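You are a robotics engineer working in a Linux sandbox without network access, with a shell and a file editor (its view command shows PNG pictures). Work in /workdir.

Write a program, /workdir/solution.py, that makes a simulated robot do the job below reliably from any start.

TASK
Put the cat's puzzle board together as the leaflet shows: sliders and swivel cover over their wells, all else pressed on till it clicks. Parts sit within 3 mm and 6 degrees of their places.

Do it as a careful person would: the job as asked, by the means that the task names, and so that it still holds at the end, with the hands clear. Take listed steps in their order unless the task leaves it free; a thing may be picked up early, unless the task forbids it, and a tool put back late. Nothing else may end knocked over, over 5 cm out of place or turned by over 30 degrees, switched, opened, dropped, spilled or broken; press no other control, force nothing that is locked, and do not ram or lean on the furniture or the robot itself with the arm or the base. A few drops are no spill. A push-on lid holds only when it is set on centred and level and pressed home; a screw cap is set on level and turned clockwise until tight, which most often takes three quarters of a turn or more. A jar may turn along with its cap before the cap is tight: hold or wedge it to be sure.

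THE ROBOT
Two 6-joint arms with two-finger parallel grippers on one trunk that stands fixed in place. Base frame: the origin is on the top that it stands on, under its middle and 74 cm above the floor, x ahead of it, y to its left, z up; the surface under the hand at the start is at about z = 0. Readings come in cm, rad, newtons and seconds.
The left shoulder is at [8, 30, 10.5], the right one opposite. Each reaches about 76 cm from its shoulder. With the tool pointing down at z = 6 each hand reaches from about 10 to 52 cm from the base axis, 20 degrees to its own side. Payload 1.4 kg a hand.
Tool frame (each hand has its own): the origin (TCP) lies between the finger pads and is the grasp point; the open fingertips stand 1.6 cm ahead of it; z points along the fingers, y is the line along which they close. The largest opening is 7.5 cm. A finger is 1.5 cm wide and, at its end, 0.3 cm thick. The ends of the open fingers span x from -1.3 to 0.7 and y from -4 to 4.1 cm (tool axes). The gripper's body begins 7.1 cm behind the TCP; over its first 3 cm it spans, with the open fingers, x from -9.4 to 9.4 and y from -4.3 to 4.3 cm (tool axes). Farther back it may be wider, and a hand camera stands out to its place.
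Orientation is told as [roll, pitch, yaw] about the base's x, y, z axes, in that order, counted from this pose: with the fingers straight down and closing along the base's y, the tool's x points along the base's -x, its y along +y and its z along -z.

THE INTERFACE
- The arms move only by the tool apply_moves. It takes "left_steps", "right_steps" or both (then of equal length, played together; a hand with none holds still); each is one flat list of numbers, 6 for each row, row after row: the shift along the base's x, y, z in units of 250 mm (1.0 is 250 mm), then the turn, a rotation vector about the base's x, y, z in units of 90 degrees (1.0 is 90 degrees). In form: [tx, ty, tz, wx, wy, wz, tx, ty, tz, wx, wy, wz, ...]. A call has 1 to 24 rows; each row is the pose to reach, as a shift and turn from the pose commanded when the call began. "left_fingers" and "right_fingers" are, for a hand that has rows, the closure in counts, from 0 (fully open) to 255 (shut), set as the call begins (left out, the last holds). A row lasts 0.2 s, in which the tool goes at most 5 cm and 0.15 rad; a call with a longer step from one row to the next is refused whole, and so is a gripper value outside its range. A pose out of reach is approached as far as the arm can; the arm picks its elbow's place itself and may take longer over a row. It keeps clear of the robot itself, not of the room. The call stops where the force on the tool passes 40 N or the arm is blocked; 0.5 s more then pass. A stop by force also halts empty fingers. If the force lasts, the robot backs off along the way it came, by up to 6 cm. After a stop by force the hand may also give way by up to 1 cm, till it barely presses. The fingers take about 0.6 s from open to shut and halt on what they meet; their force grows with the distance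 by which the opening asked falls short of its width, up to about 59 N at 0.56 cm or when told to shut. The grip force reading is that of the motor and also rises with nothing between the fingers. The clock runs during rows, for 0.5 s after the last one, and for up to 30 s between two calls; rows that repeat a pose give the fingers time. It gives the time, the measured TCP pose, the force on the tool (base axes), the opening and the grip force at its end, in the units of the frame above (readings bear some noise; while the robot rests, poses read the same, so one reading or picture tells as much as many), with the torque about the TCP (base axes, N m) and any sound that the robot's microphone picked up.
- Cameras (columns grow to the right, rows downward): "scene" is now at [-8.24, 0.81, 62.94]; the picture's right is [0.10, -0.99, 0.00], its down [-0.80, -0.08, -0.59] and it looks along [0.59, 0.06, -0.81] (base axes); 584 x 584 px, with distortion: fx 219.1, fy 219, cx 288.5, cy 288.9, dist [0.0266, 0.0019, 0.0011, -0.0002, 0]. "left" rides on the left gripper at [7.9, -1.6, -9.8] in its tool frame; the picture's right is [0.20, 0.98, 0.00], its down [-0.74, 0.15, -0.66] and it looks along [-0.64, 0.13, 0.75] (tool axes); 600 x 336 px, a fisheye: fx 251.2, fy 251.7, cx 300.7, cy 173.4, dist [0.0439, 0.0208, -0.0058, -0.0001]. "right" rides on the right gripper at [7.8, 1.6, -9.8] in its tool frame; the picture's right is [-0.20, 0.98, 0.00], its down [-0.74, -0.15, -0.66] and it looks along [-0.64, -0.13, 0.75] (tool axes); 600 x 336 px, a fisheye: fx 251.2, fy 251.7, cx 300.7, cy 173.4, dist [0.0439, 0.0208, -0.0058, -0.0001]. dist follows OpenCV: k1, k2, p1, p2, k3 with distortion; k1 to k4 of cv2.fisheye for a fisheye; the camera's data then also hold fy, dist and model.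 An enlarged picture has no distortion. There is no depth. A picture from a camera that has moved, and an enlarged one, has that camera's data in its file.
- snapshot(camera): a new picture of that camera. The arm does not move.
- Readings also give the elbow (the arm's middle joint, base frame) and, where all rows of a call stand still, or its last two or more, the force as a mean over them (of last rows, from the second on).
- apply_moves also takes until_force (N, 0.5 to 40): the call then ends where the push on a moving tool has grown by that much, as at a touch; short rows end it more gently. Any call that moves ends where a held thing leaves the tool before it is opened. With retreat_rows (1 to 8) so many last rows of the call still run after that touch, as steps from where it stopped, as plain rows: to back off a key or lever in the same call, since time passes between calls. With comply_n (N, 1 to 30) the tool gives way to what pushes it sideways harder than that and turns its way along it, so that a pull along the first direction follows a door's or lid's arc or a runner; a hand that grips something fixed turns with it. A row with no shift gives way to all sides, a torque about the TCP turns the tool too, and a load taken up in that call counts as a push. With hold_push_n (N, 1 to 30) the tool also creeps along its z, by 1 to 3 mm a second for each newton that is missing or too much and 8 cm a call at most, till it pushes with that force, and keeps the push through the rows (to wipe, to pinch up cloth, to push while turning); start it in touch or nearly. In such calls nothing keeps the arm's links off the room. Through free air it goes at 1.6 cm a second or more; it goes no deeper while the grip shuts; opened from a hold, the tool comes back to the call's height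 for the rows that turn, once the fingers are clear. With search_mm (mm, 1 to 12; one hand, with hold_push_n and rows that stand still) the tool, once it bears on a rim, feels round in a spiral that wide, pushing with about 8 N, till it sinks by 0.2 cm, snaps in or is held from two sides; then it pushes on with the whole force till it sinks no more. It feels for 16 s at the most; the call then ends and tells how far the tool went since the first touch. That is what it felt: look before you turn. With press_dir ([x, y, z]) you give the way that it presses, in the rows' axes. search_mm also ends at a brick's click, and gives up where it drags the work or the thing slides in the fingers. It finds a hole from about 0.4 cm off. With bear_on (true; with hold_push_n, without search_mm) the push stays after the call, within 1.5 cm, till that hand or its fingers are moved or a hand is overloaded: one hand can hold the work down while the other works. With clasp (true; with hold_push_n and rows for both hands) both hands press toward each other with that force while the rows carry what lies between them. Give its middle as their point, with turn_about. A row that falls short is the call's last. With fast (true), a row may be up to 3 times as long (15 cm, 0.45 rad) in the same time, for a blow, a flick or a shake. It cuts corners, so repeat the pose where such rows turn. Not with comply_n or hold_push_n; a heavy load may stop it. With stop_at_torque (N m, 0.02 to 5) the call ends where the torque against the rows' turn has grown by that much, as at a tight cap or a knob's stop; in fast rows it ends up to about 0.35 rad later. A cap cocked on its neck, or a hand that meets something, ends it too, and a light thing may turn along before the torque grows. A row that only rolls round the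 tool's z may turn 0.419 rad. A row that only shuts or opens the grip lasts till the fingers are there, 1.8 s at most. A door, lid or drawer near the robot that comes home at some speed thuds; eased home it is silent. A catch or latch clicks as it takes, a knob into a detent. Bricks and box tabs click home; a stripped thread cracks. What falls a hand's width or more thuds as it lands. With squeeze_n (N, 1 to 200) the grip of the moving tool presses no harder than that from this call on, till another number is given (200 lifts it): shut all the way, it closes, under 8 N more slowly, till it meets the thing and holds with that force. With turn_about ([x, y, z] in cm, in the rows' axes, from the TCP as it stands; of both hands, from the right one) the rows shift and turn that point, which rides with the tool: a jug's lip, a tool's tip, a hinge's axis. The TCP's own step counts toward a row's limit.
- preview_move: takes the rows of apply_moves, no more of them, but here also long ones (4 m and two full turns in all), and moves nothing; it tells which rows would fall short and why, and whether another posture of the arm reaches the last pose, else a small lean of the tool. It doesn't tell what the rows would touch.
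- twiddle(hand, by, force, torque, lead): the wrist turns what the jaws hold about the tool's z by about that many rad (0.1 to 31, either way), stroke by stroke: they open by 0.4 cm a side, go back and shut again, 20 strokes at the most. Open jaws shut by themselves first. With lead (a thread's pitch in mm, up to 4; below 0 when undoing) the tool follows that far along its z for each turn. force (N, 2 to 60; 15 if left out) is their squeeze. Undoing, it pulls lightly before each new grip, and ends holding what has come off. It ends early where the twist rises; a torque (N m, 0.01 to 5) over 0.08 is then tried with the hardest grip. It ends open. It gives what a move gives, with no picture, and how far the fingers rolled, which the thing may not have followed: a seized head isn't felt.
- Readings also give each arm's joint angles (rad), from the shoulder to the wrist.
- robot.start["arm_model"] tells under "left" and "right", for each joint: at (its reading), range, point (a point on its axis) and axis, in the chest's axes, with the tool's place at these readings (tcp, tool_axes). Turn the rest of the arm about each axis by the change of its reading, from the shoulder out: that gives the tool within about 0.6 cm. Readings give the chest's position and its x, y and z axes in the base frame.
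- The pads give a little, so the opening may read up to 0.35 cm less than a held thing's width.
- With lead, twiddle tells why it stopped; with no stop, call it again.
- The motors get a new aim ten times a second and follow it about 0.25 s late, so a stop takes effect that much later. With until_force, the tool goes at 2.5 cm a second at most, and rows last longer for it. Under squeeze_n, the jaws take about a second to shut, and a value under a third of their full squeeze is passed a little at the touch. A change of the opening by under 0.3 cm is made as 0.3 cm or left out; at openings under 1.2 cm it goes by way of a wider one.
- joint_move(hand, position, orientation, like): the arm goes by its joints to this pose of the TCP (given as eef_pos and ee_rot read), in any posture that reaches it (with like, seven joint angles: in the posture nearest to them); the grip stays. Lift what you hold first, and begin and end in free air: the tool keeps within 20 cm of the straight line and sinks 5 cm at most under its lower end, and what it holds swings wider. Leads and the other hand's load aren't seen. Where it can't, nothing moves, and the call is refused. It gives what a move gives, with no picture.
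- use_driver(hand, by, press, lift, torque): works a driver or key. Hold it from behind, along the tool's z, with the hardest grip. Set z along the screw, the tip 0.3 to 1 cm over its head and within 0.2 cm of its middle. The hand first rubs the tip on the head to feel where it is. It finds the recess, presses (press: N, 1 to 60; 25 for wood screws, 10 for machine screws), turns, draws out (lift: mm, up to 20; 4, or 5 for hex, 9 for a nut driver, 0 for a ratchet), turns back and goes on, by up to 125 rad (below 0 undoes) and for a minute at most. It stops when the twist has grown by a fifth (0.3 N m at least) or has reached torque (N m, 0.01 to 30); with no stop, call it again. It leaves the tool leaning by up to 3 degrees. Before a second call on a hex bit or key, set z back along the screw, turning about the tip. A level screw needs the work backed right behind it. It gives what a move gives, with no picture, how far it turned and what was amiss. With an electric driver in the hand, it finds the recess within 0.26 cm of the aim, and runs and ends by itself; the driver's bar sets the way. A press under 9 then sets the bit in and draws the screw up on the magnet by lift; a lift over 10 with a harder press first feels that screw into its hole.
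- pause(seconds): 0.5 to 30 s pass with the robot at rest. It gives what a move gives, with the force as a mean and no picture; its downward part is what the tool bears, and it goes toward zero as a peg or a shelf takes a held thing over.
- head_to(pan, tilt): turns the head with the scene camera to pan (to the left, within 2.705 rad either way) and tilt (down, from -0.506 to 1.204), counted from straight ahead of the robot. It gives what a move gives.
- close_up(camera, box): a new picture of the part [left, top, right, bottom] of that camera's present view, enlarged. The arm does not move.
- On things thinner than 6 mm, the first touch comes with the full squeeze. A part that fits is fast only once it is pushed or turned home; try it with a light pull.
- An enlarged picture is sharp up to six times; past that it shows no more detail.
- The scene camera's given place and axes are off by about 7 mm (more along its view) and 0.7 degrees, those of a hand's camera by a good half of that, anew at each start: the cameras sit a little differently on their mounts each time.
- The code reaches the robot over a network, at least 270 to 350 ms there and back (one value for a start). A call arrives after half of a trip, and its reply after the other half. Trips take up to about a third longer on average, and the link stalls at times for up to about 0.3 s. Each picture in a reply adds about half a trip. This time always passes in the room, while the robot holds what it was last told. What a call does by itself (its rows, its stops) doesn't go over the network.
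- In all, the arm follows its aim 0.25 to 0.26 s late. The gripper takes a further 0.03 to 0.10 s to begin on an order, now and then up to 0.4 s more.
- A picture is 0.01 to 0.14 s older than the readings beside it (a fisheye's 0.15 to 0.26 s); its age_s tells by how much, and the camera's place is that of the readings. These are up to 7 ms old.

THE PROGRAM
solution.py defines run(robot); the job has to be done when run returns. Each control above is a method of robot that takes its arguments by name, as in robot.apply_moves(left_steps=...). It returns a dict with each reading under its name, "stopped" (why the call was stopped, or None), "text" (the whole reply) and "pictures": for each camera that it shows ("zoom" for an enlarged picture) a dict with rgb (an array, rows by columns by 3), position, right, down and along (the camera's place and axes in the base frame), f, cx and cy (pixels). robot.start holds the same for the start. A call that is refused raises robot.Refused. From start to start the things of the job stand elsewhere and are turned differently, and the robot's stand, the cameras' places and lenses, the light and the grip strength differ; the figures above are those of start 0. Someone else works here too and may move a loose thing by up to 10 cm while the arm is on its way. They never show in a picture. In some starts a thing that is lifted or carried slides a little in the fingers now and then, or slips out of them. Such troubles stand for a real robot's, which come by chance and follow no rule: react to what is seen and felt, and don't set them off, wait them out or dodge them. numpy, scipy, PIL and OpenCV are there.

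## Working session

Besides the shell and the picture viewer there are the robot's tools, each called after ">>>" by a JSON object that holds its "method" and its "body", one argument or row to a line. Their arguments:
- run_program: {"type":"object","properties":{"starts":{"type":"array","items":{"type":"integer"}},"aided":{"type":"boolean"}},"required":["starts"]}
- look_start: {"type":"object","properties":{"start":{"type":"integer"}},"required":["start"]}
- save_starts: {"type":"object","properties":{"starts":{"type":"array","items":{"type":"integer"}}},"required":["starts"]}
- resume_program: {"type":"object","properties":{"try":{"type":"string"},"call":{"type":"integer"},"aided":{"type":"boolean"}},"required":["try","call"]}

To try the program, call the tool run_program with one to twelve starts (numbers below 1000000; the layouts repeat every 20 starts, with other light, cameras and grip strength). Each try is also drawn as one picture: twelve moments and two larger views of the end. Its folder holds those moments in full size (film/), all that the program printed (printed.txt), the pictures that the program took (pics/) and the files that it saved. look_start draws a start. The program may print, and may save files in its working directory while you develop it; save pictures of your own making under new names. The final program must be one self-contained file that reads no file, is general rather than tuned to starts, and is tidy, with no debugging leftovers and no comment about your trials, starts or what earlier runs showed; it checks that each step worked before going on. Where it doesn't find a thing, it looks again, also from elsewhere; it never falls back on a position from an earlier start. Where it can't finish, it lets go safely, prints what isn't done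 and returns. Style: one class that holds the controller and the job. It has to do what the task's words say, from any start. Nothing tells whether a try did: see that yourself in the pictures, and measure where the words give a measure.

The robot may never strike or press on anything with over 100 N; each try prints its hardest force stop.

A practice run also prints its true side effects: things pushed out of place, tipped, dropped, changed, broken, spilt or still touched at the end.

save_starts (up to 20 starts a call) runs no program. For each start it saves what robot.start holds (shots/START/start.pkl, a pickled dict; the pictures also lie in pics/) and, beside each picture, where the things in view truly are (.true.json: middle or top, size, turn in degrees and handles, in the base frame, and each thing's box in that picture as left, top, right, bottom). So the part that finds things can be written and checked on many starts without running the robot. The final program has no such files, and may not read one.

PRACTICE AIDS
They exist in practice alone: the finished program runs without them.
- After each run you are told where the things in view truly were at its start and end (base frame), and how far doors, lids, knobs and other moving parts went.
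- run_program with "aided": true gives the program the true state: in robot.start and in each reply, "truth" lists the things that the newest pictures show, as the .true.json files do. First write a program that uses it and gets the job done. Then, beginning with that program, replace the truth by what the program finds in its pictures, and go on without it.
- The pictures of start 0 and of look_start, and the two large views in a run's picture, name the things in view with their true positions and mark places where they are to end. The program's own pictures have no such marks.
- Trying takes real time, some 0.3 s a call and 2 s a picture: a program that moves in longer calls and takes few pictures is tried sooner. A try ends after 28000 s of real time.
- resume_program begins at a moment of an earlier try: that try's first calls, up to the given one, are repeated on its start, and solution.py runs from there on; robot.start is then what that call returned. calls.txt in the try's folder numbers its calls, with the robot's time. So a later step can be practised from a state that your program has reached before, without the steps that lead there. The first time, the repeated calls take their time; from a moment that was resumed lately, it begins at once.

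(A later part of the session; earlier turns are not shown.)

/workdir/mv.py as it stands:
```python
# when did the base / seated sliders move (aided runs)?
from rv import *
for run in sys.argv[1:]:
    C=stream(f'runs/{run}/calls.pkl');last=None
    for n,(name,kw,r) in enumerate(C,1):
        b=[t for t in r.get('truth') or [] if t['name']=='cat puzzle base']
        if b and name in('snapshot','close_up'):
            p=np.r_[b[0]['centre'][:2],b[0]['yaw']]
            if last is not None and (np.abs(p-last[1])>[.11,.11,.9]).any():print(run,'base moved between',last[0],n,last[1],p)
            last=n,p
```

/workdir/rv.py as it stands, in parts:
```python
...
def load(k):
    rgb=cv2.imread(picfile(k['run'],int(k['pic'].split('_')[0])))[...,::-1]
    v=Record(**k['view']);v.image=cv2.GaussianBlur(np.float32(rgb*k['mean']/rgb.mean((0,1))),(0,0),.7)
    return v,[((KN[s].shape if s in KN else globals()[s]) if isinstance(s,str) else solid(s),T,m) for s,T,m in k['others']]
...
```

>>> {"method": "run_program", "body": {
  "starts": [7,16,10,11,12,14,15,17],
  "aided": true
}}

```text
start 7: the program ran to its end; ended at 1139 s after 567 calls; force stops 0; side effects: none; picture: runs/020_start7/film.png
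truly, at the start (base frame, cm): cat puzzle base middle [28.1, 12.3, 2.0], turned -87.0 degrees; green slider middle [25.5, -12.5, 2.3], turned -90.0 degrees; green slider middle [33.5, -12.5, 2.3], turned -90.0 degrees; yellow swivel cover middle [32.2, -24.9, 2.3], turned -45.0 degrees; teal treat pot middle [38.7, 39.8, 3.0], turned 152.0 degrees; yellow treat pot middle [26.0, 37.5, 3.2], turned -90.0 degrees; orange treat pot middle [32.2, 49.3, 2.5], turned -115.0 degrees; purple peg middle [45.3, 43.8, 1.7], turned -115.0 degrees; purple peg middle [22.8, 46.8, 1.7], turned -104.0 degrees; purple peg middle [39.2, 50.8, 1.7], turned -109.0 degrees; red stop block middle [46.3, -9.7, 1.9], turned -132.0 degrees; blue tunnel middle [44.9, -23.9, 3.5], turned 47.0 degrees; black pin cap middle [24.6, -28.0, 1.8], turned -111.0 degrees; slider board middle [34.0, -18.5, 0.4], turned -90.0 degrees; treat pot board middle [34.0, 42.5, 0.4], turned -90.0 degrees; cat puzzle leaflet middle [60.7, 9.2, 13.3], turned -90.0 degrees
truly, at the end (base frame, cm): cat puzzle base middle [28.1, 12.3, 2.0], turned -87.0 degrees; green slider middle [20.7, 24.7, 3.3], turned -87.0 degrees; green slider middle [21.0, 18.7, 3.3], turned -88.0 degrees; yellow swivel cover middle [21.4, 1.1, 3.3], turned -88.0 degrees; teal treat pot middle [34.7, 25.1, 4.8], turned 139.0 degrees; yellow treat pot middle [35.0, 18.1, 4.2], turned -148.0 degrees; orange treat pot middle [35.4, 11.1, 3.5], turned 177.0 degrees; purple peg middle [28.4, 14.3, 4.4], turned 7.0 degrees; purple peg middle [28.0, 21.3, 4.4], turned 42.0 degrees; purple peg middle [28.7, 7.3, 4.4], turned 25.0 degrees; red stop block middle [21.3, 12.7, 2.9], turned -87.0 degrees; blue tunnel middle [33.9, 0.7, 4.5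], turned 92.0 degrees; black pin cap middle [21.6, -1.9, 4.0], turned -50.0 degrees; treat pot board middle [34.3, 41.9, 0.4], turned -90.0 degrees
the puzzle board is together

start 16: the program ran to its end; ended at 1227 s after 620 calls; force stops 0; side effects: none; picture: runs/020_start16/film.png
truly, at the start (base frame, cm): cat puzzle base middle [35.0, -3.0, 2.0], turned -90.0 degrees; green slider middle [30.5, -27.5, 2.3], turned -90.0 degrees; green slider middle [38.5, -27.5, 2.3], turned -90.0 degrees; yellow swivel cover middle [37.3, -40.4, 2.3], turned -71.0 degrees; teal treat pot middle [53.8, 49.9, 2.2], turned -93.0 degrees; yellow treat pot middle [25.6, 26.8, 2.8], turned 137.0 degrees; orange treat pot middle [48.8, 18.7, 2.5], turned 152.0 degrees; purple peg middle [25.9, 36.6, 0.9], turned -152.0 degrees; purple peg middle [32.1, 34.3, 1.7], turned 47.0 degrees; purple peg middle [42.5, 45.6, 1.0], turned 66.0 degrees; red stop block middle [46.2, -25.2, 1.9], turned 48.0 degrees; blue tunnel middle [46.6, -44.5, 3.4], turned 3.0 degrees; black pin cap middle [28.7, -44.8, 1.0], turned 178.0 degrees; treat pot board middle [39.0, 27.5, 0.4], turned -90.0 degrees; slider board middle [39.0, -33.5, 0.4], turned -90.0 degrees; cat puzzle leaflet middle [65.4, -0.5, 13.3], turned -88.0 degrees
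truly, at the end (base frame, cm): cat puzzle base middle [35.0, -3.0, 2.0], turned -90.0 degrees; green slider middle [28.2, 9.7, 3.3], turned -90.0 degrees; green slider middle [28.2, 3.7, 3.3], turned -89.0 degrees; yellow swivel cover middle [27.8, -13.9, 3.3], turned -90.0 degrees; teal treat pot middle [42.2, 9.5, 4.8], turned -141.0 degrees; yellow treat pot middle [42.2, 2.5, 4.2], turned -6.0 degrees; orange treat pot middle [42.2, -4.5, 3.5], turned 124.0 degrees; purple peg middle [35.4, -1.0, 4.4], turned 45.0 degrees; purple peg middle [35.4, 6.0, 4.4], turned 37.0 degrees; purple peg middle [35.4, -8.0, 4.4], turned -58.0 degrees; red stop block middle [28.2, -2.2, 2.9], turned 90.0 degrees; blue tunnel middle [40.2, -14.8, 4.5], turned 90.0 degrees; black pin cap middle [27.8, -16.8, 4.0], turned -106.0 degrees
the puzzle board is together

start 10: the program ran to its end; ended at 1054 s after 540 calls; force stops 0; side effects: none; picture: runs/020_start10/film.png
truly, at the start (base frame, cm): cat puzzle base middle [31.8, -2.9, 2.0], turned -94.0 degrees; green slider middle [25.5, -27.5, 2.3], turned -90.0 degrees; green slider middle [36.8, -29.1, 2.3], turned -157.0 degrees; yellow swivel cover middle [31.5, -38.0, 2.3], turned -90.0 degrees; teal treat pot middle [34.3, 23.1, 3.8], turned -92.0 degrees; yellow treat pot middle [26.3, 23.4, 3.2], turned -92.0 degrees; orange treat pot middle [21.9, 32.7, 2.3], turned -14.0 degrees; purple peg middle [39.9, 19.8, 1.7], turned -170.0 degrees; purple peg middle [45.5, 23.7, 1.7], turned -100.0 degrees; purple peg middle [31.3, 35.5, 1.8], turned -162.0 degrees; red stop block middle [24.2, -44.7, 1.7], turned 163.0 degrees; blue tunnel middle [42.5, -40.6, 3.5], turned -60.0 degrees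; black pin cap middle [26.3, -34.5, 1.8], turned -174.0 degrees; treat pot board middle [34.5, 28.1, 0.4], turned -92.0 degrees; slider board middle [34.0, -33.5, 0.4], turned -90.0 degrees; cat puzzle leaflet middle [60.6, -5.5, 13.3], turned -92.0 degrees
truly, at the end (base frame, cm): cat puzzle base middle [31.8, -2.9, 2.0], turned -94.0 degrees; green slider middle [26.0, 10.4, 3.3], turned -5.0 degrees; green slider middle [25.5, 4.3, 3.3], turned -94.0 degrees; yellow swivel cover middle [23.8, -13.2, 3.3], turned -94.0 degrees; teal treat pot middle [39.9, 9.0, 4.8], turned -121.0 degrees; yellow treat pot middle [39.4, 2.1, 4.2], turned -131.0 degrees; orange treat pot middle [38.8, -4.9, 3.5], turned -117.0 degrees; purple peg middle [32.8, 6.1, 4.4], turned 5.0 degrees; purple peg middle [32.3, -0.9, 4.4], turned -6.0 degrees; purple peg middle [31.8, -8.0, 4.5], turned 2.0 degrees; red stop block middle [25.1, -1.6, 2.9], turned -95.0 degrees; blue tunnel middle [36.1, -15.0, 4.5], turned -95.0 degrees; black pin cap middle [23.6, -16.1, 4.0], turned -119.0 degrees; slider board middle [34.0, -33.5, 0.4], turned -90.0 degrees
setback the slider isn't where it was
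the puzzle board is together

start 11: the program ran to its end; ended at 1103 s after 546 calls; force stops 0; side effects: none; picture: runs/020_start11/film.png
truly, at the start (base frame, cm): cat puzzle base middle [39.2, -2.6, 2.0], turned -96.0 degrees; green slider middle [30.5, -27.5, 2.3], turned -90.0 degrees; green slider middle [40.1, -25.2, 2.3], turned 89.0 degrees; yellow swivel cover middle [30.1, -42.7, 2.3], turned 157.0 degrees; teal treat pot middle [38.5, 31.3, 3.0], turned 135.0 degrees; yellow treat pot middle [27.1, 26.9, 3.2], turned 0.0 degrees; orange treat pot middle [51.9, 24.5, 2.3], turned -90.0 degrees; purple peg middle [47.1, 37.9, 1.6], turned 129.0 degrees; purple peg middle [52.6, 33.0, 1.3], turned -24.0 degrees; purple peg middle [38.8, 36.6, 1.7], turned -153.0 degrees; red stop block middle [47.0, -27.5, 1.9], turned -90.0 degrees; blue tunnel middle [51.4, -43.4, 3.2], turned -125.0 degrees; black pin cap middle [30.2, -35.2, 1.8], turned -93.0 degrees; treat pot board middle [39.0, 27.5, 0.4], turned -90.0 degrees; slider board middle [39.0, -33.5, 0.4], turned -90.0 degrees; cat puzzle leaflet middle [66.6, -2.7, 13.3], turned -92.0 degrees
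truly, at the end (base frame, cm): cat puzzle base middle [39.3, -2.6, 2.0], turned -96.0 degrees; green slider middle [33.8, 10.8, 3.3], turned -97.0 degrees; green slider middle [33.2, 4.9, 3.3], turned 84.0 degrees; yellow swivel cover middle [30.9, -12.6, 3.3], turned -96.0 degrees; teal treat pot middle [47.8, 9.1, 4.8], turned 129.0 degrees; yellow treat pot middle [47.0, 2.1, 4.2], turned -14.0 degrees; orange treat pot middle [46.2, -4.8, 3.5], turned -155.0 degrees; purple peg middle [40.6, 6.4, 4.5], turned 101.0 degrees; purple peg middle [39.1, -7.6, 4.4], turned -58.0 degrees; purple peg middle [39.9, -0.6, 4.4], turned 176.0 degrees; red stop block middle [32.6, -1.0, 2.9], turned -6.0 degrees; blue tunnel middle [43.1, -14.9, 4.5], turned -96.0 degrees; black pin cap middle [30.6, -15.5, 4.0], turned -56.0 degrees
setback the tunnel isn't where it was
the puzzle board is together

start 12: the program ran to its end; ended at 1021 s after 548 calls; force stops 0; side effects: none; picture: runs/020_start12/film.png
truly, at the start (base frame, cm): cat puzzle base middle [32.4, -3.2, 2.0], turned -90.0 degrees; green slider middle [25.5, -27.5, 2.3], turned -90.0 degrees; green slider middle [33.5, -27.5, 2.3], turned -90.0 degrees; yellow swivel cover middle [26.2, -42.6, 2.3], turned -156.0 degrees; teal treat pot middle [33.6, 27.1, 3.0], turned 86.0 degrees; yellow treat pot middle [26.0, 22.5, 3.2], turned -90.0 degrees; orange treat pot middle [45.8, 19.7, 2.5], turned 88.0 degrees; purple peg middle [44.0, 36.0, 1.7], turned 158.0 degrees; purple peg middle [38.4, 34.0, 1.8], turned -99.0 degrees; purple peg middle [32.7, 37.0, 1.7], turned -159.0 degrees; red stop block middle [40.7, -28.0, 1.9], turned 85.0 degrees; blue tunnel middle [46.3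, -37.3, 3.1], turned 151.0 degrees; black pin cap middle [26.5, -36.1, 1.8], turned -37.0 degrees; treat pot board middle [34.0, 27.5, 0.4], turned -90.0 degrees; slider board middle [34.0, -33.5, 0.4], turned -90.0 degrees; cat puzzle leaflet middle [61.2, -4.7, 13.3], turned -92.0 degrees
truly, at the end (base frame, cm): cat puzzle base middle [32.4, -3.2, 2.0], turned -90.0 degrees; green slider middle [25.6, 9.6, 3.3], turned -90.0 degrees; green slider middle [25.6, 3.5, 3.3], turned -90.0 degrees; yellow swivel cover middle [25.3, -14.1, 3.3], turned -90.0 degrees; teal treat pot middle [39.6, 9.3, 4.8], turned 148.0 degrees; yellow treat pot middle [39.6, 2.3, 4.2], turned -111.0 degrees; orange treat pot middle [39.6, -4.7, 3.5], turned 66.0 degrees; purple peg middle [32.8, -1.2, 4.4], turned 77.0 degrees; purple peg middle [32.8, 5.8, 4.4], turned -124.0 degrees; purple peg middle [32.9, -8.2, 4.4], turned 149.0 degrees; red stop block middle [25.6, -2.5, 2.9], turned 90.0 degrees; blue tunnel middle [37.7, -15.0, 4.5], turned 90.0 degrees; black pin cap middle [25.3, -17.1, 4.0], turned 6.0 degrees
the puzzle board is together

start 14: the program ran to its end; ended at 1072 s after 555 calls; force stops 0; side effects: none; picture: runs/020_start14/film.png
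truly, at the start (base frame, cm): cat puzzle base middle [29.8, 0.4, 2.0], turned -88.0 degrees; green slider middle [20.5, -22.5, 2.3], turned -90.0 degrees; green slider middle [28.5, -22.5, 2.3], turned -90.0 degrees; yellow swivel cover middle [26.5, -33.0, 2.3], turned -90.0 degrees; yellow treat pot middle [27.7, 42.2, 3.2], turned 164.0 degrees; orange treat pot middle [40.4, 25.3, 2.5], turned -146.0 degrees; purple peg middle [31.3, 20.5, 1.0], turned -124.0 degrees; purple peg middle [29.4, 33.3, 1.8], turned -152.0 degrees; purple peg middle [36.1, 40.1, 1.8], turned -87.0 degrees; red stop block middle [37.3, -24.5, 1.9], turned 56.0 degrees; blue tunnel middle [36.2, -39.6, 3.1], turned -64.0 degrees; black pin cap middle [36.0, -31.4, 1.8], turned 104.0 degrees; slider board middle [29.0, -28.5, 0.4], turned -90.0 degrees; treat pot board middle [29.0, 32.5, 0.4], turned -90.0 degrees; cat puzzle leaflet middle [57.0, -1.6, 13.3], turned -91.0 degrees
truly, at the end (base frame, cm): cat puzzle base middle [29.8, 0.4, 2.0], turned -88.0 degrees; green slider middle [22.6, 12.9, 3.3], turned 2.0 degrees; green slider middle [22.7, 6.9, 3.3], turned -88.0 degrees; yellow swivel cover middle [22.8, -10.7, 3.3], turned -89.0 degrees; teal treat pot middle [36.6, 13.1, 4.8], turned 143.0 degrees; yellow treat pot middle [36.8, 6.1, 4.2], turned 113.0 degrees; orange treat pot middle [37.0, -0.9, 3.5], turned -176.0 degrees; purple peg middle [30.2, -4.7, 4.5], turned -26.0 degrees; purple peg middle [29.9, 9.4, 4.4], turned 175.0 degrees; purple peg middle [30.1, 2.4, 4.5], turned 2.0 degrees; red stop block middle [22.9, 1.0, 2.9], turned -179.0 degrees; blue tunnel middle [35.3, -11.3, 4.5], turned -88.0 degrees; black pin cap middle [22.9, -13.6, 4.0],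 turned 132.0 degrees; treat pot board middle [28.9, 32.5, 0.4], turned -90.0 degrees; slider board middle [29.0, -28.6, 0.4], turned -90.0 degrees
setback the peg slipped out
the puzzle board is together

start 15: the program ran to its end; ended at 1126 s after 579 calls; force stops 0; side effects: none; picture: runs/020_start15/film.png
truly, at the start (base frame, cm): cat puzzle base middle [33.2, 1.6, 2.0], turned -93.0 degrees; green slider middle [30.5, -22.5, 2.3], turned -90.0 degrees; green slider middle [38.5, -22.5, 2.3], turned -90.0 degrees; yellow swivel cover middle [27.6, -39.9, 2.0], turned -141.0 degrees; teal treat pot middle [39.8, 28.5, 3.8], turned -90.0 degrees; yellow treat pot middle [31.8, 28.4, 3.2], turned -90.0 degrees; orange treat pot middle [49.1, 31.9, 2.5], turned -160.0 degrees; purple peg middle [40.2, 44.2, 1.5], turned 50.0 degrees; purple peg middle [47.8, 37.3, 1.7], turned -79.0 degrees; purple peg middle [21.6, 36.6, 1.0], turned 1.0 degrees; red stop block middle [45.5, -21.6, 1.9], turned 100.0 degrees; blue tunnel middle [40.4, -39.4, 3.1], turned -62.0 degrees; black pin cap middle [42.8, -27.6, 1.8], turned 166.0 degrees; treat pot board middle [39.8, 33.5, 0.4], turned -90.0 degrees; slider board middle [39.0, -28.5, 0.4], turned -90.0 degrees; cat puzzle leaflet middle [67.7, 2.0, 13.3], turned -90.0 degrees
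truly, at the end (base frame, cm): cat puzzle base middle [33.2, 1.6, 2.0], turned -93.0 degrees; green slider middle [27.2, 14.6, 3.3], turned -92.0 degrees; green slider middle [26.8, 8.6, 3.3], turned -93.0 degrees; yellow swivel cover middle [25.4, -8.8, 3.3], turned -93.0 degrees; teal treat pot middle [41.1, 13.7, 4.8], turned -137.0 degrees; yellow treat pot middle [40.7, 6.7, 4.2], turned -118.0 degrees; orange treat pot middle [40.3, -0.3, 3.5], turned 149.0 degrees; purple peg middle [33.3, -3.4, 4.4], turned 154.0 degrees; purple peg middle [33.7, 3.6, 4.4], turned 151.0 degrees; purple peg middle [34.1, 10.6, 4.4], turned 164.0 degrees; red stop block middle [26.5, 2.8, 2.9], turned 176.0 degrees; blue tunnel middle [37.8, -10.5, 4.5], turned -93.0 degrees; black pin cap middle [25.3, -11.8, 4.0], turned -154.0 degrees
the puzzle board is together

start 17: the program ran to its end; ended at 1013 s after 537 calls; force stops 0; side effects: none; picture: runs/020_start17/film.png
truly, at the start (base frame, cm): cat puzzle base middle [38.0, 2.9, 2.0], turned -86.0 degrees; green slider middle [30.5, -22.5, 2.3], turned -90.0 degrees; green slider middle [38.5, -22.5, 2.3], turned -90.0 degrees; yellow swivel cover middle [37.6, -33.1, 2.3], turned 82.0 degrees; teal treat pot middle [41.1, 34.5, 3.0], turned 31.0 degrees; yellow treat pot middle [30.1, 30.6, 3.2], turned -113.0 degrees; orange treat pot middle [43.5, 25.5, 2.5], turned -52.0 degrees; purple peg middle [46.9, 41.1, 1.7], turned -48.0 degrees; purple peg middle [39.2, 41.9, 1.7], turned 163.0 degrees; purple peg middle [29.2, 41.1, 1.7], turned -140.0 degrees; red stop block middle [44.7, -23.5, 1.9], turned 20.0 degrees; blue tunnel middle [47.6, -37.6, 3.1], turned 79.0 degrees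; black pin cap middle [31.0, -35.2, 1.8], turned 119.0 degrees; slider board middle [39.0, -28.5, 0.4], turned -90.0 degrees; treat pot board middle [39.0, 32.5, 0.4], turned -90.0 degrees; cat puzzle leaflet middle [66.9, 5.5, 13.3], turned -90.0 degrees
truly, at the end (base frame, cm): cat puzzle base middle [38.0, 2.9, 2.0], turned -86.0 degrees; green slider middle [30.7, 9.1, 3.3], turned -85.0 degrees; green slider middle [30.3, 15.1, 3.3], turned -86.0 degrees; yellow swivel cover middle [31.6, -8.4, 3.3], turned -86.0 degrees; teal treat pot middle [44.2, 15.9, 4.8], turned -128.0 degrees; yellow treat pot middle [44.7, 8.9, 4.2], turned -150.0 degrees; orange treat pot middle [45.3, 2.0, 3.5], turned -81.0 degrees; purple peg middle [38.7, -2.1, 4.4], turned -42.0 degrees; purple peg middle [38.2, 4.9, 4.4], turned -156.0 degrees; purple peg middle [37.7, 11.9, 4.5], turned 33.0 degrees; red stop block middle [31.2, 3.2, 3.0], turned 94.0 degrees; blue tunnel middle [44.0, -8.5, 4.5], turned 94.0 degrees; black pin cap middle [31.8, -11.4, 4.0], turned 169.0 degrees
the puzzle board is together
```

```bash
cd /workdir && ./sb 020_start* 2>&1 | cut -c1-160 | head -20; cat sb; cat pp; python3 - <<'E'
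import json,glob
f=sorted(glob.glob('shots/0/pics/*scene.true.json'))[0]
for t in json.load(open(f)) if isinstance(json.load(open(f)),list) else json.load(open(f))['things']:
    print({k:v for k,v in t.items() if k not in ('box',)})
E
ls runs/020_start7 | head -20
```

```text
runs/020_start10/log.txt:[19|60] plan slider direct 0.0 best 0.0 1 pick 0.0 (0.0 0.0) lean 1 None
runs/020_start10/log.txt:[21|68] SETBACK the slider isn't where it was
runs/020_start10/log.txt:[33|113] plan slider direct 0.0 best 0.0 1 pick 0.0 (0.0 0.0) lean 1 None
runs/020_start10/log.txt:[69|171] DONE slider
runs/020_start10/log.txt:[73|183] plan slider direct 0.0 best 0.0 1 pick 0.0 (0.0 0.0) lean 0 None
runs/020_start10/log.txt:[109|236] DONE slider
runs/020_start10/log.txt:[113|250] plan stop block direct 0.9 best 0.9 1 pick 0.1 (0.1 0.7) lean 13 None
runs/020_start10/log.txt:[139|288] DONE stop block
runs/020_start10/log.txt:[143|303] plan swivel cover direct 0.0 best 0.0 1 pick 0.0 (0.0 0.0) lean 1 None
runs/020_start10/log.txt:[166|340] DONE swivel cover
runs/020_start10/log.txt:[170|351] plan pin cap direct 0.4 best 0.4 1 pick 0.4 (0.4 0.0) lean 1 None
runs/020_start10/log.txt:[195|385] DONE pin cap
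runs/020_start10/log.txt:[199|397] plan tunnel direct 0.1 best 0.1 1 pick 0.0 (0.0 0.0) lean 1 None
runs/020_start10/log.txt:[248|466] DONE tunnel
runs/020_start10/log.txt:[261|507] plan teal pot direct 0.1 best 0.1 0 pick 0.0 (0.0 0.1) lean 1 None
runs/020_start10/log.txt:[286|542] DONE teal pot
runs/020_start10/log.txt:[290|558] plan yellow pot direct 0.1 best 0.1 0 pick 0.0 (0.0 0.1) lean 10 None
runs/020_start10/log.txt:[327|618] DONE yellow pot
runs/020_start10/log.txt:[333|638] plan orange pot direct 0.7 best 0.7 0 pick 0.1 (0.1 0.1) lean 14 None
runs/020_start10/log.txt:[370|702] DONE orange pot
#!/bin/bash
# ./sb RUN -> overview: plans, setbacks, done
grep "plan \|SETBACK\|DONE\|Traceback\|Error" runs/$1/log.txt | sed 's/np.float64//g; s/  */ /g; s/\[ /[/g; s/array//' | cut -c1-${W:-125}
#!/bin/bash
# ./pp RUN... -> L lowered, digits push stages, * snap, ! force stop, X setback
for r in "$@"; do echo -n "$r: "; awk '/gripped/{k=substr($3,1,2)} /lowered/{if(k!=o||d)printf " %s:",k;o=k;d=0;printf "L"} /DONE/{d=1} /\] approach/{printf "/"} /\] push /{printf "p"} /heard: snap/{printf "*"} /passed its limit/{printf "!"} /SETBACK/{printf "X"}' runs/$r/log.txt; echo; done
{'name': 'cat puzzle base', 'centre': [27.6, 8.8, 2.0], 'size': [34.0, 23.0, 4.0], 'yaw': -90.0, 'tilt': 0, 'foot_top_z': [0.0, 4.0]}
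{'name': 'green slider', 'centre': [36.3, -15.2, 2.3], 'size': [4.4, 4.4, 3.0], 'yaw': 124.0, 'tilt': 0, 'foot_top_z': [0.8, 3.8]}
{'name': 'green slider', 'centre': [21.5, -24.7, 2.2], 'size': [4.4, 4.4, 3.0], 'yaw': -24.0, 'tilt': 17, 'foot_top_z': [0.0, 4.5]}
{'name': 'yellow swivel cover', 'centre': [31.5, -28.0, 2.3], 'size': [7.9, 4.5, 3.0], 'yaw': -90.0, 'tilt': 0, 'foot_top_z': [0.8, 3.8]}
{'name': 'teal treat pot', 'centre': [22.2, 39.8, 3.0], 'size': [4.6, 4.8, 6.0], 'yaw': -148.0, 'tilt': 91, 'foot_top_z': [0.6, 5.4]}
{'name': 'yellow treat pot', 'centre': [47.0, 46.1, 2.9], 'size': [4.6, 4.8, 4.7], 'yaw': -52.0, 'tilt': 20, 'foot_top_z': [-0.4, 6.3]}
{'name': 'orange treat pot', 'centre': [38.2, 31.3, 2.5], 'size': [4.6, 4.8, 3.4], 'yaw': 75.0, 'tilt': 0, 'foot_top_z': [0.8, 4.2]}
{'name': 'purple peg', 'centre': [33.1, 46.0, 1.7], 'size': [2.1, 2.1, 5.2], 'yaw': -34.0, 'tilt': 94, 'foot_top_z': [0.3, 3.2]}
{'name': 'purple peg', 'centre': [42.8, 39.1, 1.7], 'size': [2.1, 2.1, 5.2], 'yaw': -94.0, 'tilt': 94, 'foot_top_z': [0.1, 3.3]}
{'name': 'purple peg', 'centre': [34.3, 38.1, 1.7], 'size': [2.1, 2.1, 5.2], 'yaw': -12.0, 'tilt': 94, 'foot_top_z': [0.1, 3.3]}
{'name': 'red stop block', 'centre': [45.5, -16.5, 1.9], 'size': [4.4, 4.4, 2.2], 'yaw': -136.0, 'tilt': 0, 'foot_top_z': [0.8, 3.0]}
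{'name': 'blue tunnel', 'centre': [45.9, -30.3, 3.5], 'size': [5.6, 7.5, 5.4], 'yaw': 71.0, 'tilt': 0, 'foot_top_z': [0.8, 6.2]}
{'name': 'black pin cap', 'centre': [23.6, -33.3, 1.8], 'size': [2.1, 2.1, 2.0], 'yaw': -69.0, 'tilt': 0, 'foot_top_z': [0.8, 2.8]}
{'name': 'slider board', 'centre': [34.0, -23.5, 0.4], 'size': [20.0, 24.0, 0.8], 'yaw': -90.0, 'tilt': 0, 'foot_top_z': [0.0, 0.8]}
{'name': 'treat pot board', 'centre': [34.0, 37.5, 0.4], 'size': [20.0, 24.0, 0.8], 'yaw': -90.0, 'tilt': 0, 'foot_top_z': [0.0, 0.8]}
{'name': 'cat puzzle leaflet', 'centre': [60.5, 13.0, 13.3], 'size': [42.0, 19.3, 26.5], 'yaw': -95.0, 'tilt': 0, 'foot_top_z': [0.0, 26.5]}
calls.pkl
calls.txt
film
film.png
log.txt
pics
printed.txt
solution.py
views.pkl
```

```bash
cd /workdir && cat src/b_shapes.py
```

```text
# ---------------------------------------------------------------- the things

BOARD_TOP, BASE_TOP, TRACK, BAY = 0.8, 1.8, -6.8, -0.85
WELLS, PIN, FRAME = ((-12.8, TRACK), (-6.8, TRACK), (9.2, -7.2)), (13.8, -7.2), (11.7, 5.2)
POT_STUDS = [(u, 7.2) for u in (-12.5, -5.5, 1.5)]
PEG_STUDS = [(u, 0.4) for u in (-9.0, -2.0, 5.0)]


def base_walls():
    """The track with its lips, and the tunnel's frame."""
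    track = [box(-15.97, 1.87, 2.27, 2.64, 0, 0.55), box(-15.97, -3.19, 1.76, 2.64, 0.55, 0.8)]
    track += [b * [1, -1, 1] for b in track] + [box(x, x + 0.37, -2.64, 2.64, 0, 0.55) for x in (-15.97, 1.5)]
    frame = [box(2.88, 3.16, -4.11, 4.11, 0, 0.55), box(-3.16, 3.16, 3.83, 4.11, 0, 0.55)]
    frame += [b * [-1, -1, 1] for b in frame]
    return [b + [0, TRACK, 0] for b in track] + [b + [*FRAME, 0] for b in frame]


def base_shape():
    """The base, about the middle of its top face: x runs to the robot's right, y away from it."""
    walls = base_walls()
    corner = np.sign(circle(1, n=24) + np.roll(circle(1, n=24), -1, 0)) * [14.5, 9, 0]
    slab = np.vstack([np.vstack([corner + circle(2.5 - d, z, n=24), corner + np.roll(circle(2.5 - d, z, n=24), -1, 0)])
                      for d, z in ((0.17, 0), (0.05, -0.05), (0, -0.17), (0, -BASE_TOP))])
    studs = [lathe([(r, 0), (r, h - 0.12), (r - 0.12, h)], at, 20)
             for r, h, places in ((0.79, 1.05, POT_STUDS), (0.48, 1.16, PEG_STUDS), (0.38, 2.2, [PIN])) for at in places]
    loops = [(b[4:], LIGHT) for b in walls] + [(circle(2.47, 0, at, 48), RING) for at in POT_STUDS]
    return solid([slab] + walls + studs, loops + [(circle(1.58, 0, at), HOLE) for at in WELLS], "white", DARK, -0.4)


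def knob(z, at=(0, 0)):
    return lathe([(0.8, z), (0.8, 2.74), (0.54, 3.0)], at)


def slider_shape():
    plate = box(-2.2, 2.2, -2.2, 2.2, 0, 0.31)
    return solid([plate, knob(0.31)], [(plate[4:], LIGHT), (circle(0.8, 2.74), LIGHT)], "green", DARK)


def cover_shape():
    top, at = np.vstack([circle(2.28, 0.45, (-4.6, 0), 48), circle(1.05, 0.45)]), (-4.6, 0)
    return solid([np.vstack([top, top * [1, 1, 0]]), knob(0.45, at), lathe([(1.05, 0.45), (1.05, 1.16)])],
                 [(circle(0.43, 1.16), HOLE), (circle(1.05, 1.16), LIGHT), (circle(0.8, 2.74, at), LIGHT)],
                 "yellow", DARK)


def block_shape():
    return solid([rounded(box(-2.2, 2.2, -2.2, 2.2, 0, 2.2), 0.15)], [(oblong(-2.15, 2.15, -2.15, 2.15, 2.15), CREASE)], "red")


def tunnel_shape():
    arch = [np.vstack([[r, 0], circle(r)[:17, :2] + [0, 2.6], [-r, 0]]) for r in (2.8, 2.45)]
    staves = [np.vstack([arch[0][a:b + 1], arch[1][[a, b]]]) for a, b in zip((0, 1, 5, 9, 13, 17), (1, 5, 9, 13, 17, 18))]
    return solid([np.vstack([np.insert(s, 1, y, 1) for y in (-3.75, 3.75)]) for s in staves], [], "blue")


def pot_shape(colour, height):
    return solid([lathe([(2.12, 0), (2.2, 0.08), (2.4, height)], n=48)],
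                 [(circle(2.4, height, n=48), LIGHT), (circle(2.15, height, n=48), HOLE), (circle(0.9), HOLE)], colour)


def peg_shape():
    dome = [(0.825 * np.cos(a), 4.35 + 0.85 * np.sin(a)) for a in np.array([0, 22, 44, 65, 84]) * DEG]
    return solid([lathe([(1.055, 0)] + dome)], [(circle(0.56), HOLE)], "purple")


def cap_shape():
    return solid([lathe([(1.04, 0), (1.04, 1.65), (0.8, 2.0)])],
                 [(circle(0.43), HOLE), (circle(1.04), FACE), (circle(0.8, 2.0), FACE)], "black")


def finger_shape(opening, whole=True):
    """Both fingers in the tool's frame, whole or as far back as their outline is simple."""
    cuts = [oblong(-0.55, 0.65, 0, 0.27, 1.6), oblong(-2.6, 0.62, 0.04, 0.7, -0.85),
            oblong(-6.1, 0.69, 0.32, 2.09, -4.5), oblong(-7.5, 0.7, 0.35, 2.9, -7.1)][:3 + whole]
    return solid([(np.vstack(pair) + [0, opening / 2, 0]) * [1, side, 1]
                  for side in (-1, 1) for pair in zip(cuts, cuts[1:])], [], "dark")


BASE, WALLS = base_shape(), solid(base_walls())
BOARD = solid([box(-12, 12, -10, 10, -BOARD_TOP, 0)], [], "wood")
FRINGE = solid([box(-12.45, 12.45, -10.45, 10.45, -BOARD_TOP, -0.4)])
LEAFLET = solid([np.vstack([oblong(0, 19.3, -21, 21, 0), oblong(9.6, 9.7, -21, 21, 26.5)])], [], "white")
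WELL = solid([lathe([(1.7, -0.1), (1.7, 0)], n=16)])
POST = solid([lathe([(5, 0), (5, 14)], n=12), lathe([(3, 14), (3, 60)], n=12)])
PALM = solid([box(-9.4, 0.7, -4.3, 4.3, -10.1, -7.1), lathe([(3.6, -10.1), (3.6, -20)], (-4.35, 0), 12)])
HEEL = solid([box(-9.7, -6, -4.3, 4.3, -7.1, -5.0)])
PAD = np.array([0, 0, 0.7])
# A part gripped askew by one of these turns comes square to the fingers as they close.
SLANTS = shift(PAD) @ pose(turn(np.array([0 * X, 12 * X, -12 * X, 18 * Z, -18 * Z]) * DEG)) @ shift(-PAD)
LEANS = np.array([0, 10, 20, 28, 35, 41, 47, 52, 58, 66, 78, 90, 110, 130]) * DEG


def kind_of(name, shape, order, point, width, rests, entry, crown=None, spins=(0,), lower=(0,), ends=(), proud=0.0):
    """A kind of part.

    order: in how many ways it fits, turned about its z (0: in any).
    point, width: where it is gripped, and how wide it is there.
    rests: what may point down, other than its underside, when it lies on a level top.
    entry: how far above its seat it first meets the base.
    crown: how it is pressed home; see pressed.
    spins, lower: the headings of the fingers, and how far under that point they may take it, for different holds.
    ends: the turns about x that give holds by its two ends.
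    proud: how far above its seat a tight fit may stop it before it is pressed.
    Its grasps are tool poses in its own frame, by hold (rows) and by like-looking turn (columns).
    """
    R = (about(Z, np.multiply(spins, DEG))[:, None] @ DOWN @ about(Y, np.union1d(LEANS, -LEANS))).reshape(-1, 3, 3)
    holds = np.vstack([pose(R, point - by * Z - R @ PAD) for by in lower])
    holds = holds[distance(shape, apply(holds, skin(finger_shape(width + 0.8), 0.7)), 0.5).min(1) > 0]
    R = about(X, np.multiply(ends, DEG)) @ DOWN
    holds = np.vstack([holds, pose(R, shape.middle - R @ PAD)])
    turns = pose(about(Z, np.linspace(0, 2 * np.pi, order or 24, endpoint=False)))
    return Record(name=name, shape=shape, order=order, point=np.array(point, float), width=width, entry=entry,
                  opening=width + min(0.6 + width / 4, 1.5), crown=crown, proud=proud, skin=skin(shape, 0.7),
                  rests=[swing(np.array(down, float), -Z) for down in [-Z, *rests]],
                  turns=turns, grasps=turns @ holds[:, None])


def tipped(kind, T, tools):
    """Tool poses that hold a round part upright at T, made steeper by tilting it as far as it surely rights itself."""
    if kind.order or T[2, 2] < 0.999:
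        return tools
    foot, flat = np.linalg.norm(kind.shape.points[0, :2]), tools.reshape(-1, 4, 4)
    ahead, lean = unit(flat[:, :3, 2] * [1, 1, 0]), np.arccos(np.clip(-flat[:, 2, 2:3], -1, 1))
    by = np.clip(lean - 25 * DEG, 0, 0.5 * np.arctan2(foot, kind.shape.middle[2]))
    rim = shift(T[:3, 3] + foot * ahead)
    return (rim @ pose(turn(by * np.cross(Z, ahead))) @ inv(rim) @ flat).reshape(tools.shape)


def pressed(height, flat=True, opening=0.0, sunk=0.0, leans=range(-36, 37, 4)):
    """Where the fingertips press a part: their height, whether it is flat there, and how far under its top that is."""
    return Record(height=height, flat=flat, opening=opening, sunk=sunk, leans=np.multiply(leans, DEG))


def wedged(height):
    """A pot is pressed from inside, on its floor or its rim, leaning so that the fingers' edges form an even wedge."""
    return pressed(max(height - 2.6, 1.4), False, 1.5, 2.6, [-21])


UP = (0.001, 0, 1)
SLIDER = kind_of("slider", slider_shape(), 4, (0, 0, 1.9), 1.6, [(0.87, 0, 0.5)], 0.8, spins=range(0, 90, 15))
BLOCK = kind_of("stop block", block_shape(), 4, (0, 0, 1.7), 4.4, [X], 0.8, pressed(2.2))
COVER = kind_of("swivel cover", cover_shape(), 1, (-4.6, 0, 2.0), 1.6, [(0.3, 0.75, 0.6), (0.3, -0.75, 0.6)], 2.2,
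                spins=range(0, 360, 15))
CAP = kind_of("pin cap", cap_shape(), 0, (0, 0, 1.2), 2.08, [X, UP], 1.0, pressed(2.0), ends=(90, -90))
TUNNEL = kind_of("tunnel", tunnel_shape(), 2, (0, 0, 2.3), 5.6, [X, Y, UP], 0.55, pressed(5.4), [90])
POTS = [kind_of(f"{colour} pot", pot_shape(colour, height), 0, (0, 0, height - 1.3), 4.65, [X, UP], 1.05, wedged(height))
        for colour, height in (("teal", 6.0), ("yellow", 4.7), ("orange", 3.4))]
PEG = kind_of("peg", peg_shape(), 0, (0, 0, 2.9), 1.85, [(1, 0, 0.06)], 1.16, pressed(5.05, False, 0.9),
              lower=(0, 1), proud=0.6)


def leaflet_steps():
    """The leaflet's steps, with poses in the base's frame.

    seat, end: where the part is put in, and where it ends. trail: where it may be when in, nearest its end first.
    leads: how many more times it is looked for there. stuck: whether it has to come out again.
    """
    def step(kind, at, z=0.0, end=None):
        end, ways = shift([*(end or at), z]), np.array(sorted(range(-36, 37), key=abs))
        trail = [end]
        if kind is SLIDER:
            trail = [shift(way * X) @ end for way in 0.4 * ways if -2.3 < way < BAY - end[0, 3] + 0.2]
        if kind is COVER:
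            trail = end @ pose(about(Z, 5 * DEG * ways))
        return Record(kind=kind, seat=shift([*at, z]), end=end, trail=trail, clicks=bool(kind.crown),
                      tries=0, leads=0, clicked=False, stuck=False, done=False)

    return ([step(SLIDER, (BAY, TRACK), end=well) for well in WELLS[:2]]
            + [step(BLOCK, (BAY, TRACK)), step(COVER, PIN), step(CAP, PIN, 1.2), step(TUNNEL, FRAME)]
            + [step(pot, stud) for pot, stud in zip(POTS, POT_STUDS)] + [step(PEG, stud) for stud in PEG_STUDS])
```

```bash
cd /workdir && ls runs/020_start7/film | head -30; cat runs/020_start7/printed.txt | head; tail -3 runs/020_start7/calls.txt | cut -c1-300; ./pp 020_start7 020_start16 020_start10 020_start11 020_start12 020_start14 020_start15 020_start17; python3 mv.py 020_start7 020_start16 020_start10 020_start11 020_start12 020_start14 020_start15 020_start17 2>&1 | cut -c1-200 | head -40
```

```text
00_0s.png
01_57s.png
02_95s.png
03_147s.png
04_216s.png
05_302s.png
06_376s.png
07_522s.png
08_721s.png
09_891s.png
10_1055s.png
11_1139s.png
the puzzle board is together
565 1137.1 s apply_moves
566 1137.5 s snapshot
567 1138.9 s close_up
020_start7:  sl:L/ sl:L/ st:Lp/*p sw:L pi:Lp/*p tu:Lp/p*p te:Lp/*p ye:Lp/p*p or:Lp/*p pe:Lp*p pe:Lp*p pe:Lp*p
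020_start16:  sl:L// sl:LL/ st:L*p sw:L pi:Lp/p*p tu:L*p te:L/p*p ye:Lp/p*p or:Lp/*p pe:Lpp*p pe:L*p pe:L*p
020_start10: X sl:L/ sl:L/ st:Lp* sw:L pi:L*p tu:LLp/p*p te:L*p ye:Lp/pp*p or:Lp/*p pe:Lp*p pe:L*p pe:Lp*p
020_start11:  sl:L/ sl:L/ st:Lp/p*p sw:L pi:Lp/*pX tu:L*p te:L*p ye:L/p*p or:L/*p pe:Lp*p pe:L*p pe:L*p
020_start12:  sl:L// sl:L// st:Lp* sw:L pi:Lp/p*p tu:L/p*p te:Lp/*p ye:L*p or:Lp/*p pe:Lp*p pe:Lp*p pe:Lp*p
020_start14:  sl:L/ sl:LL/ st:L*p sw:L pi:Lp/*p tu:L*p te:L*p ye:Lp/pp*p or:Lp/*pX pe:Lp*p pe:L*p pe:Lp*p
020_start15:  sl:L/ sl:LLL/ st:Lp/p*p sw:L pi:Lp/*p tu:L*p te:Lp/*p ye:Lp/*p or:L*p pe:Lp*p pe:Lp*p pe:L*p
020_start17:  sl:L/ sl:L/ st:L*p sw:L pi:Lp/pp*p tu:Lp/p*p te:L/*p ye:Lp/p*p or:Lp/p*p pe:L*p pe:L*p pe:L*p
```

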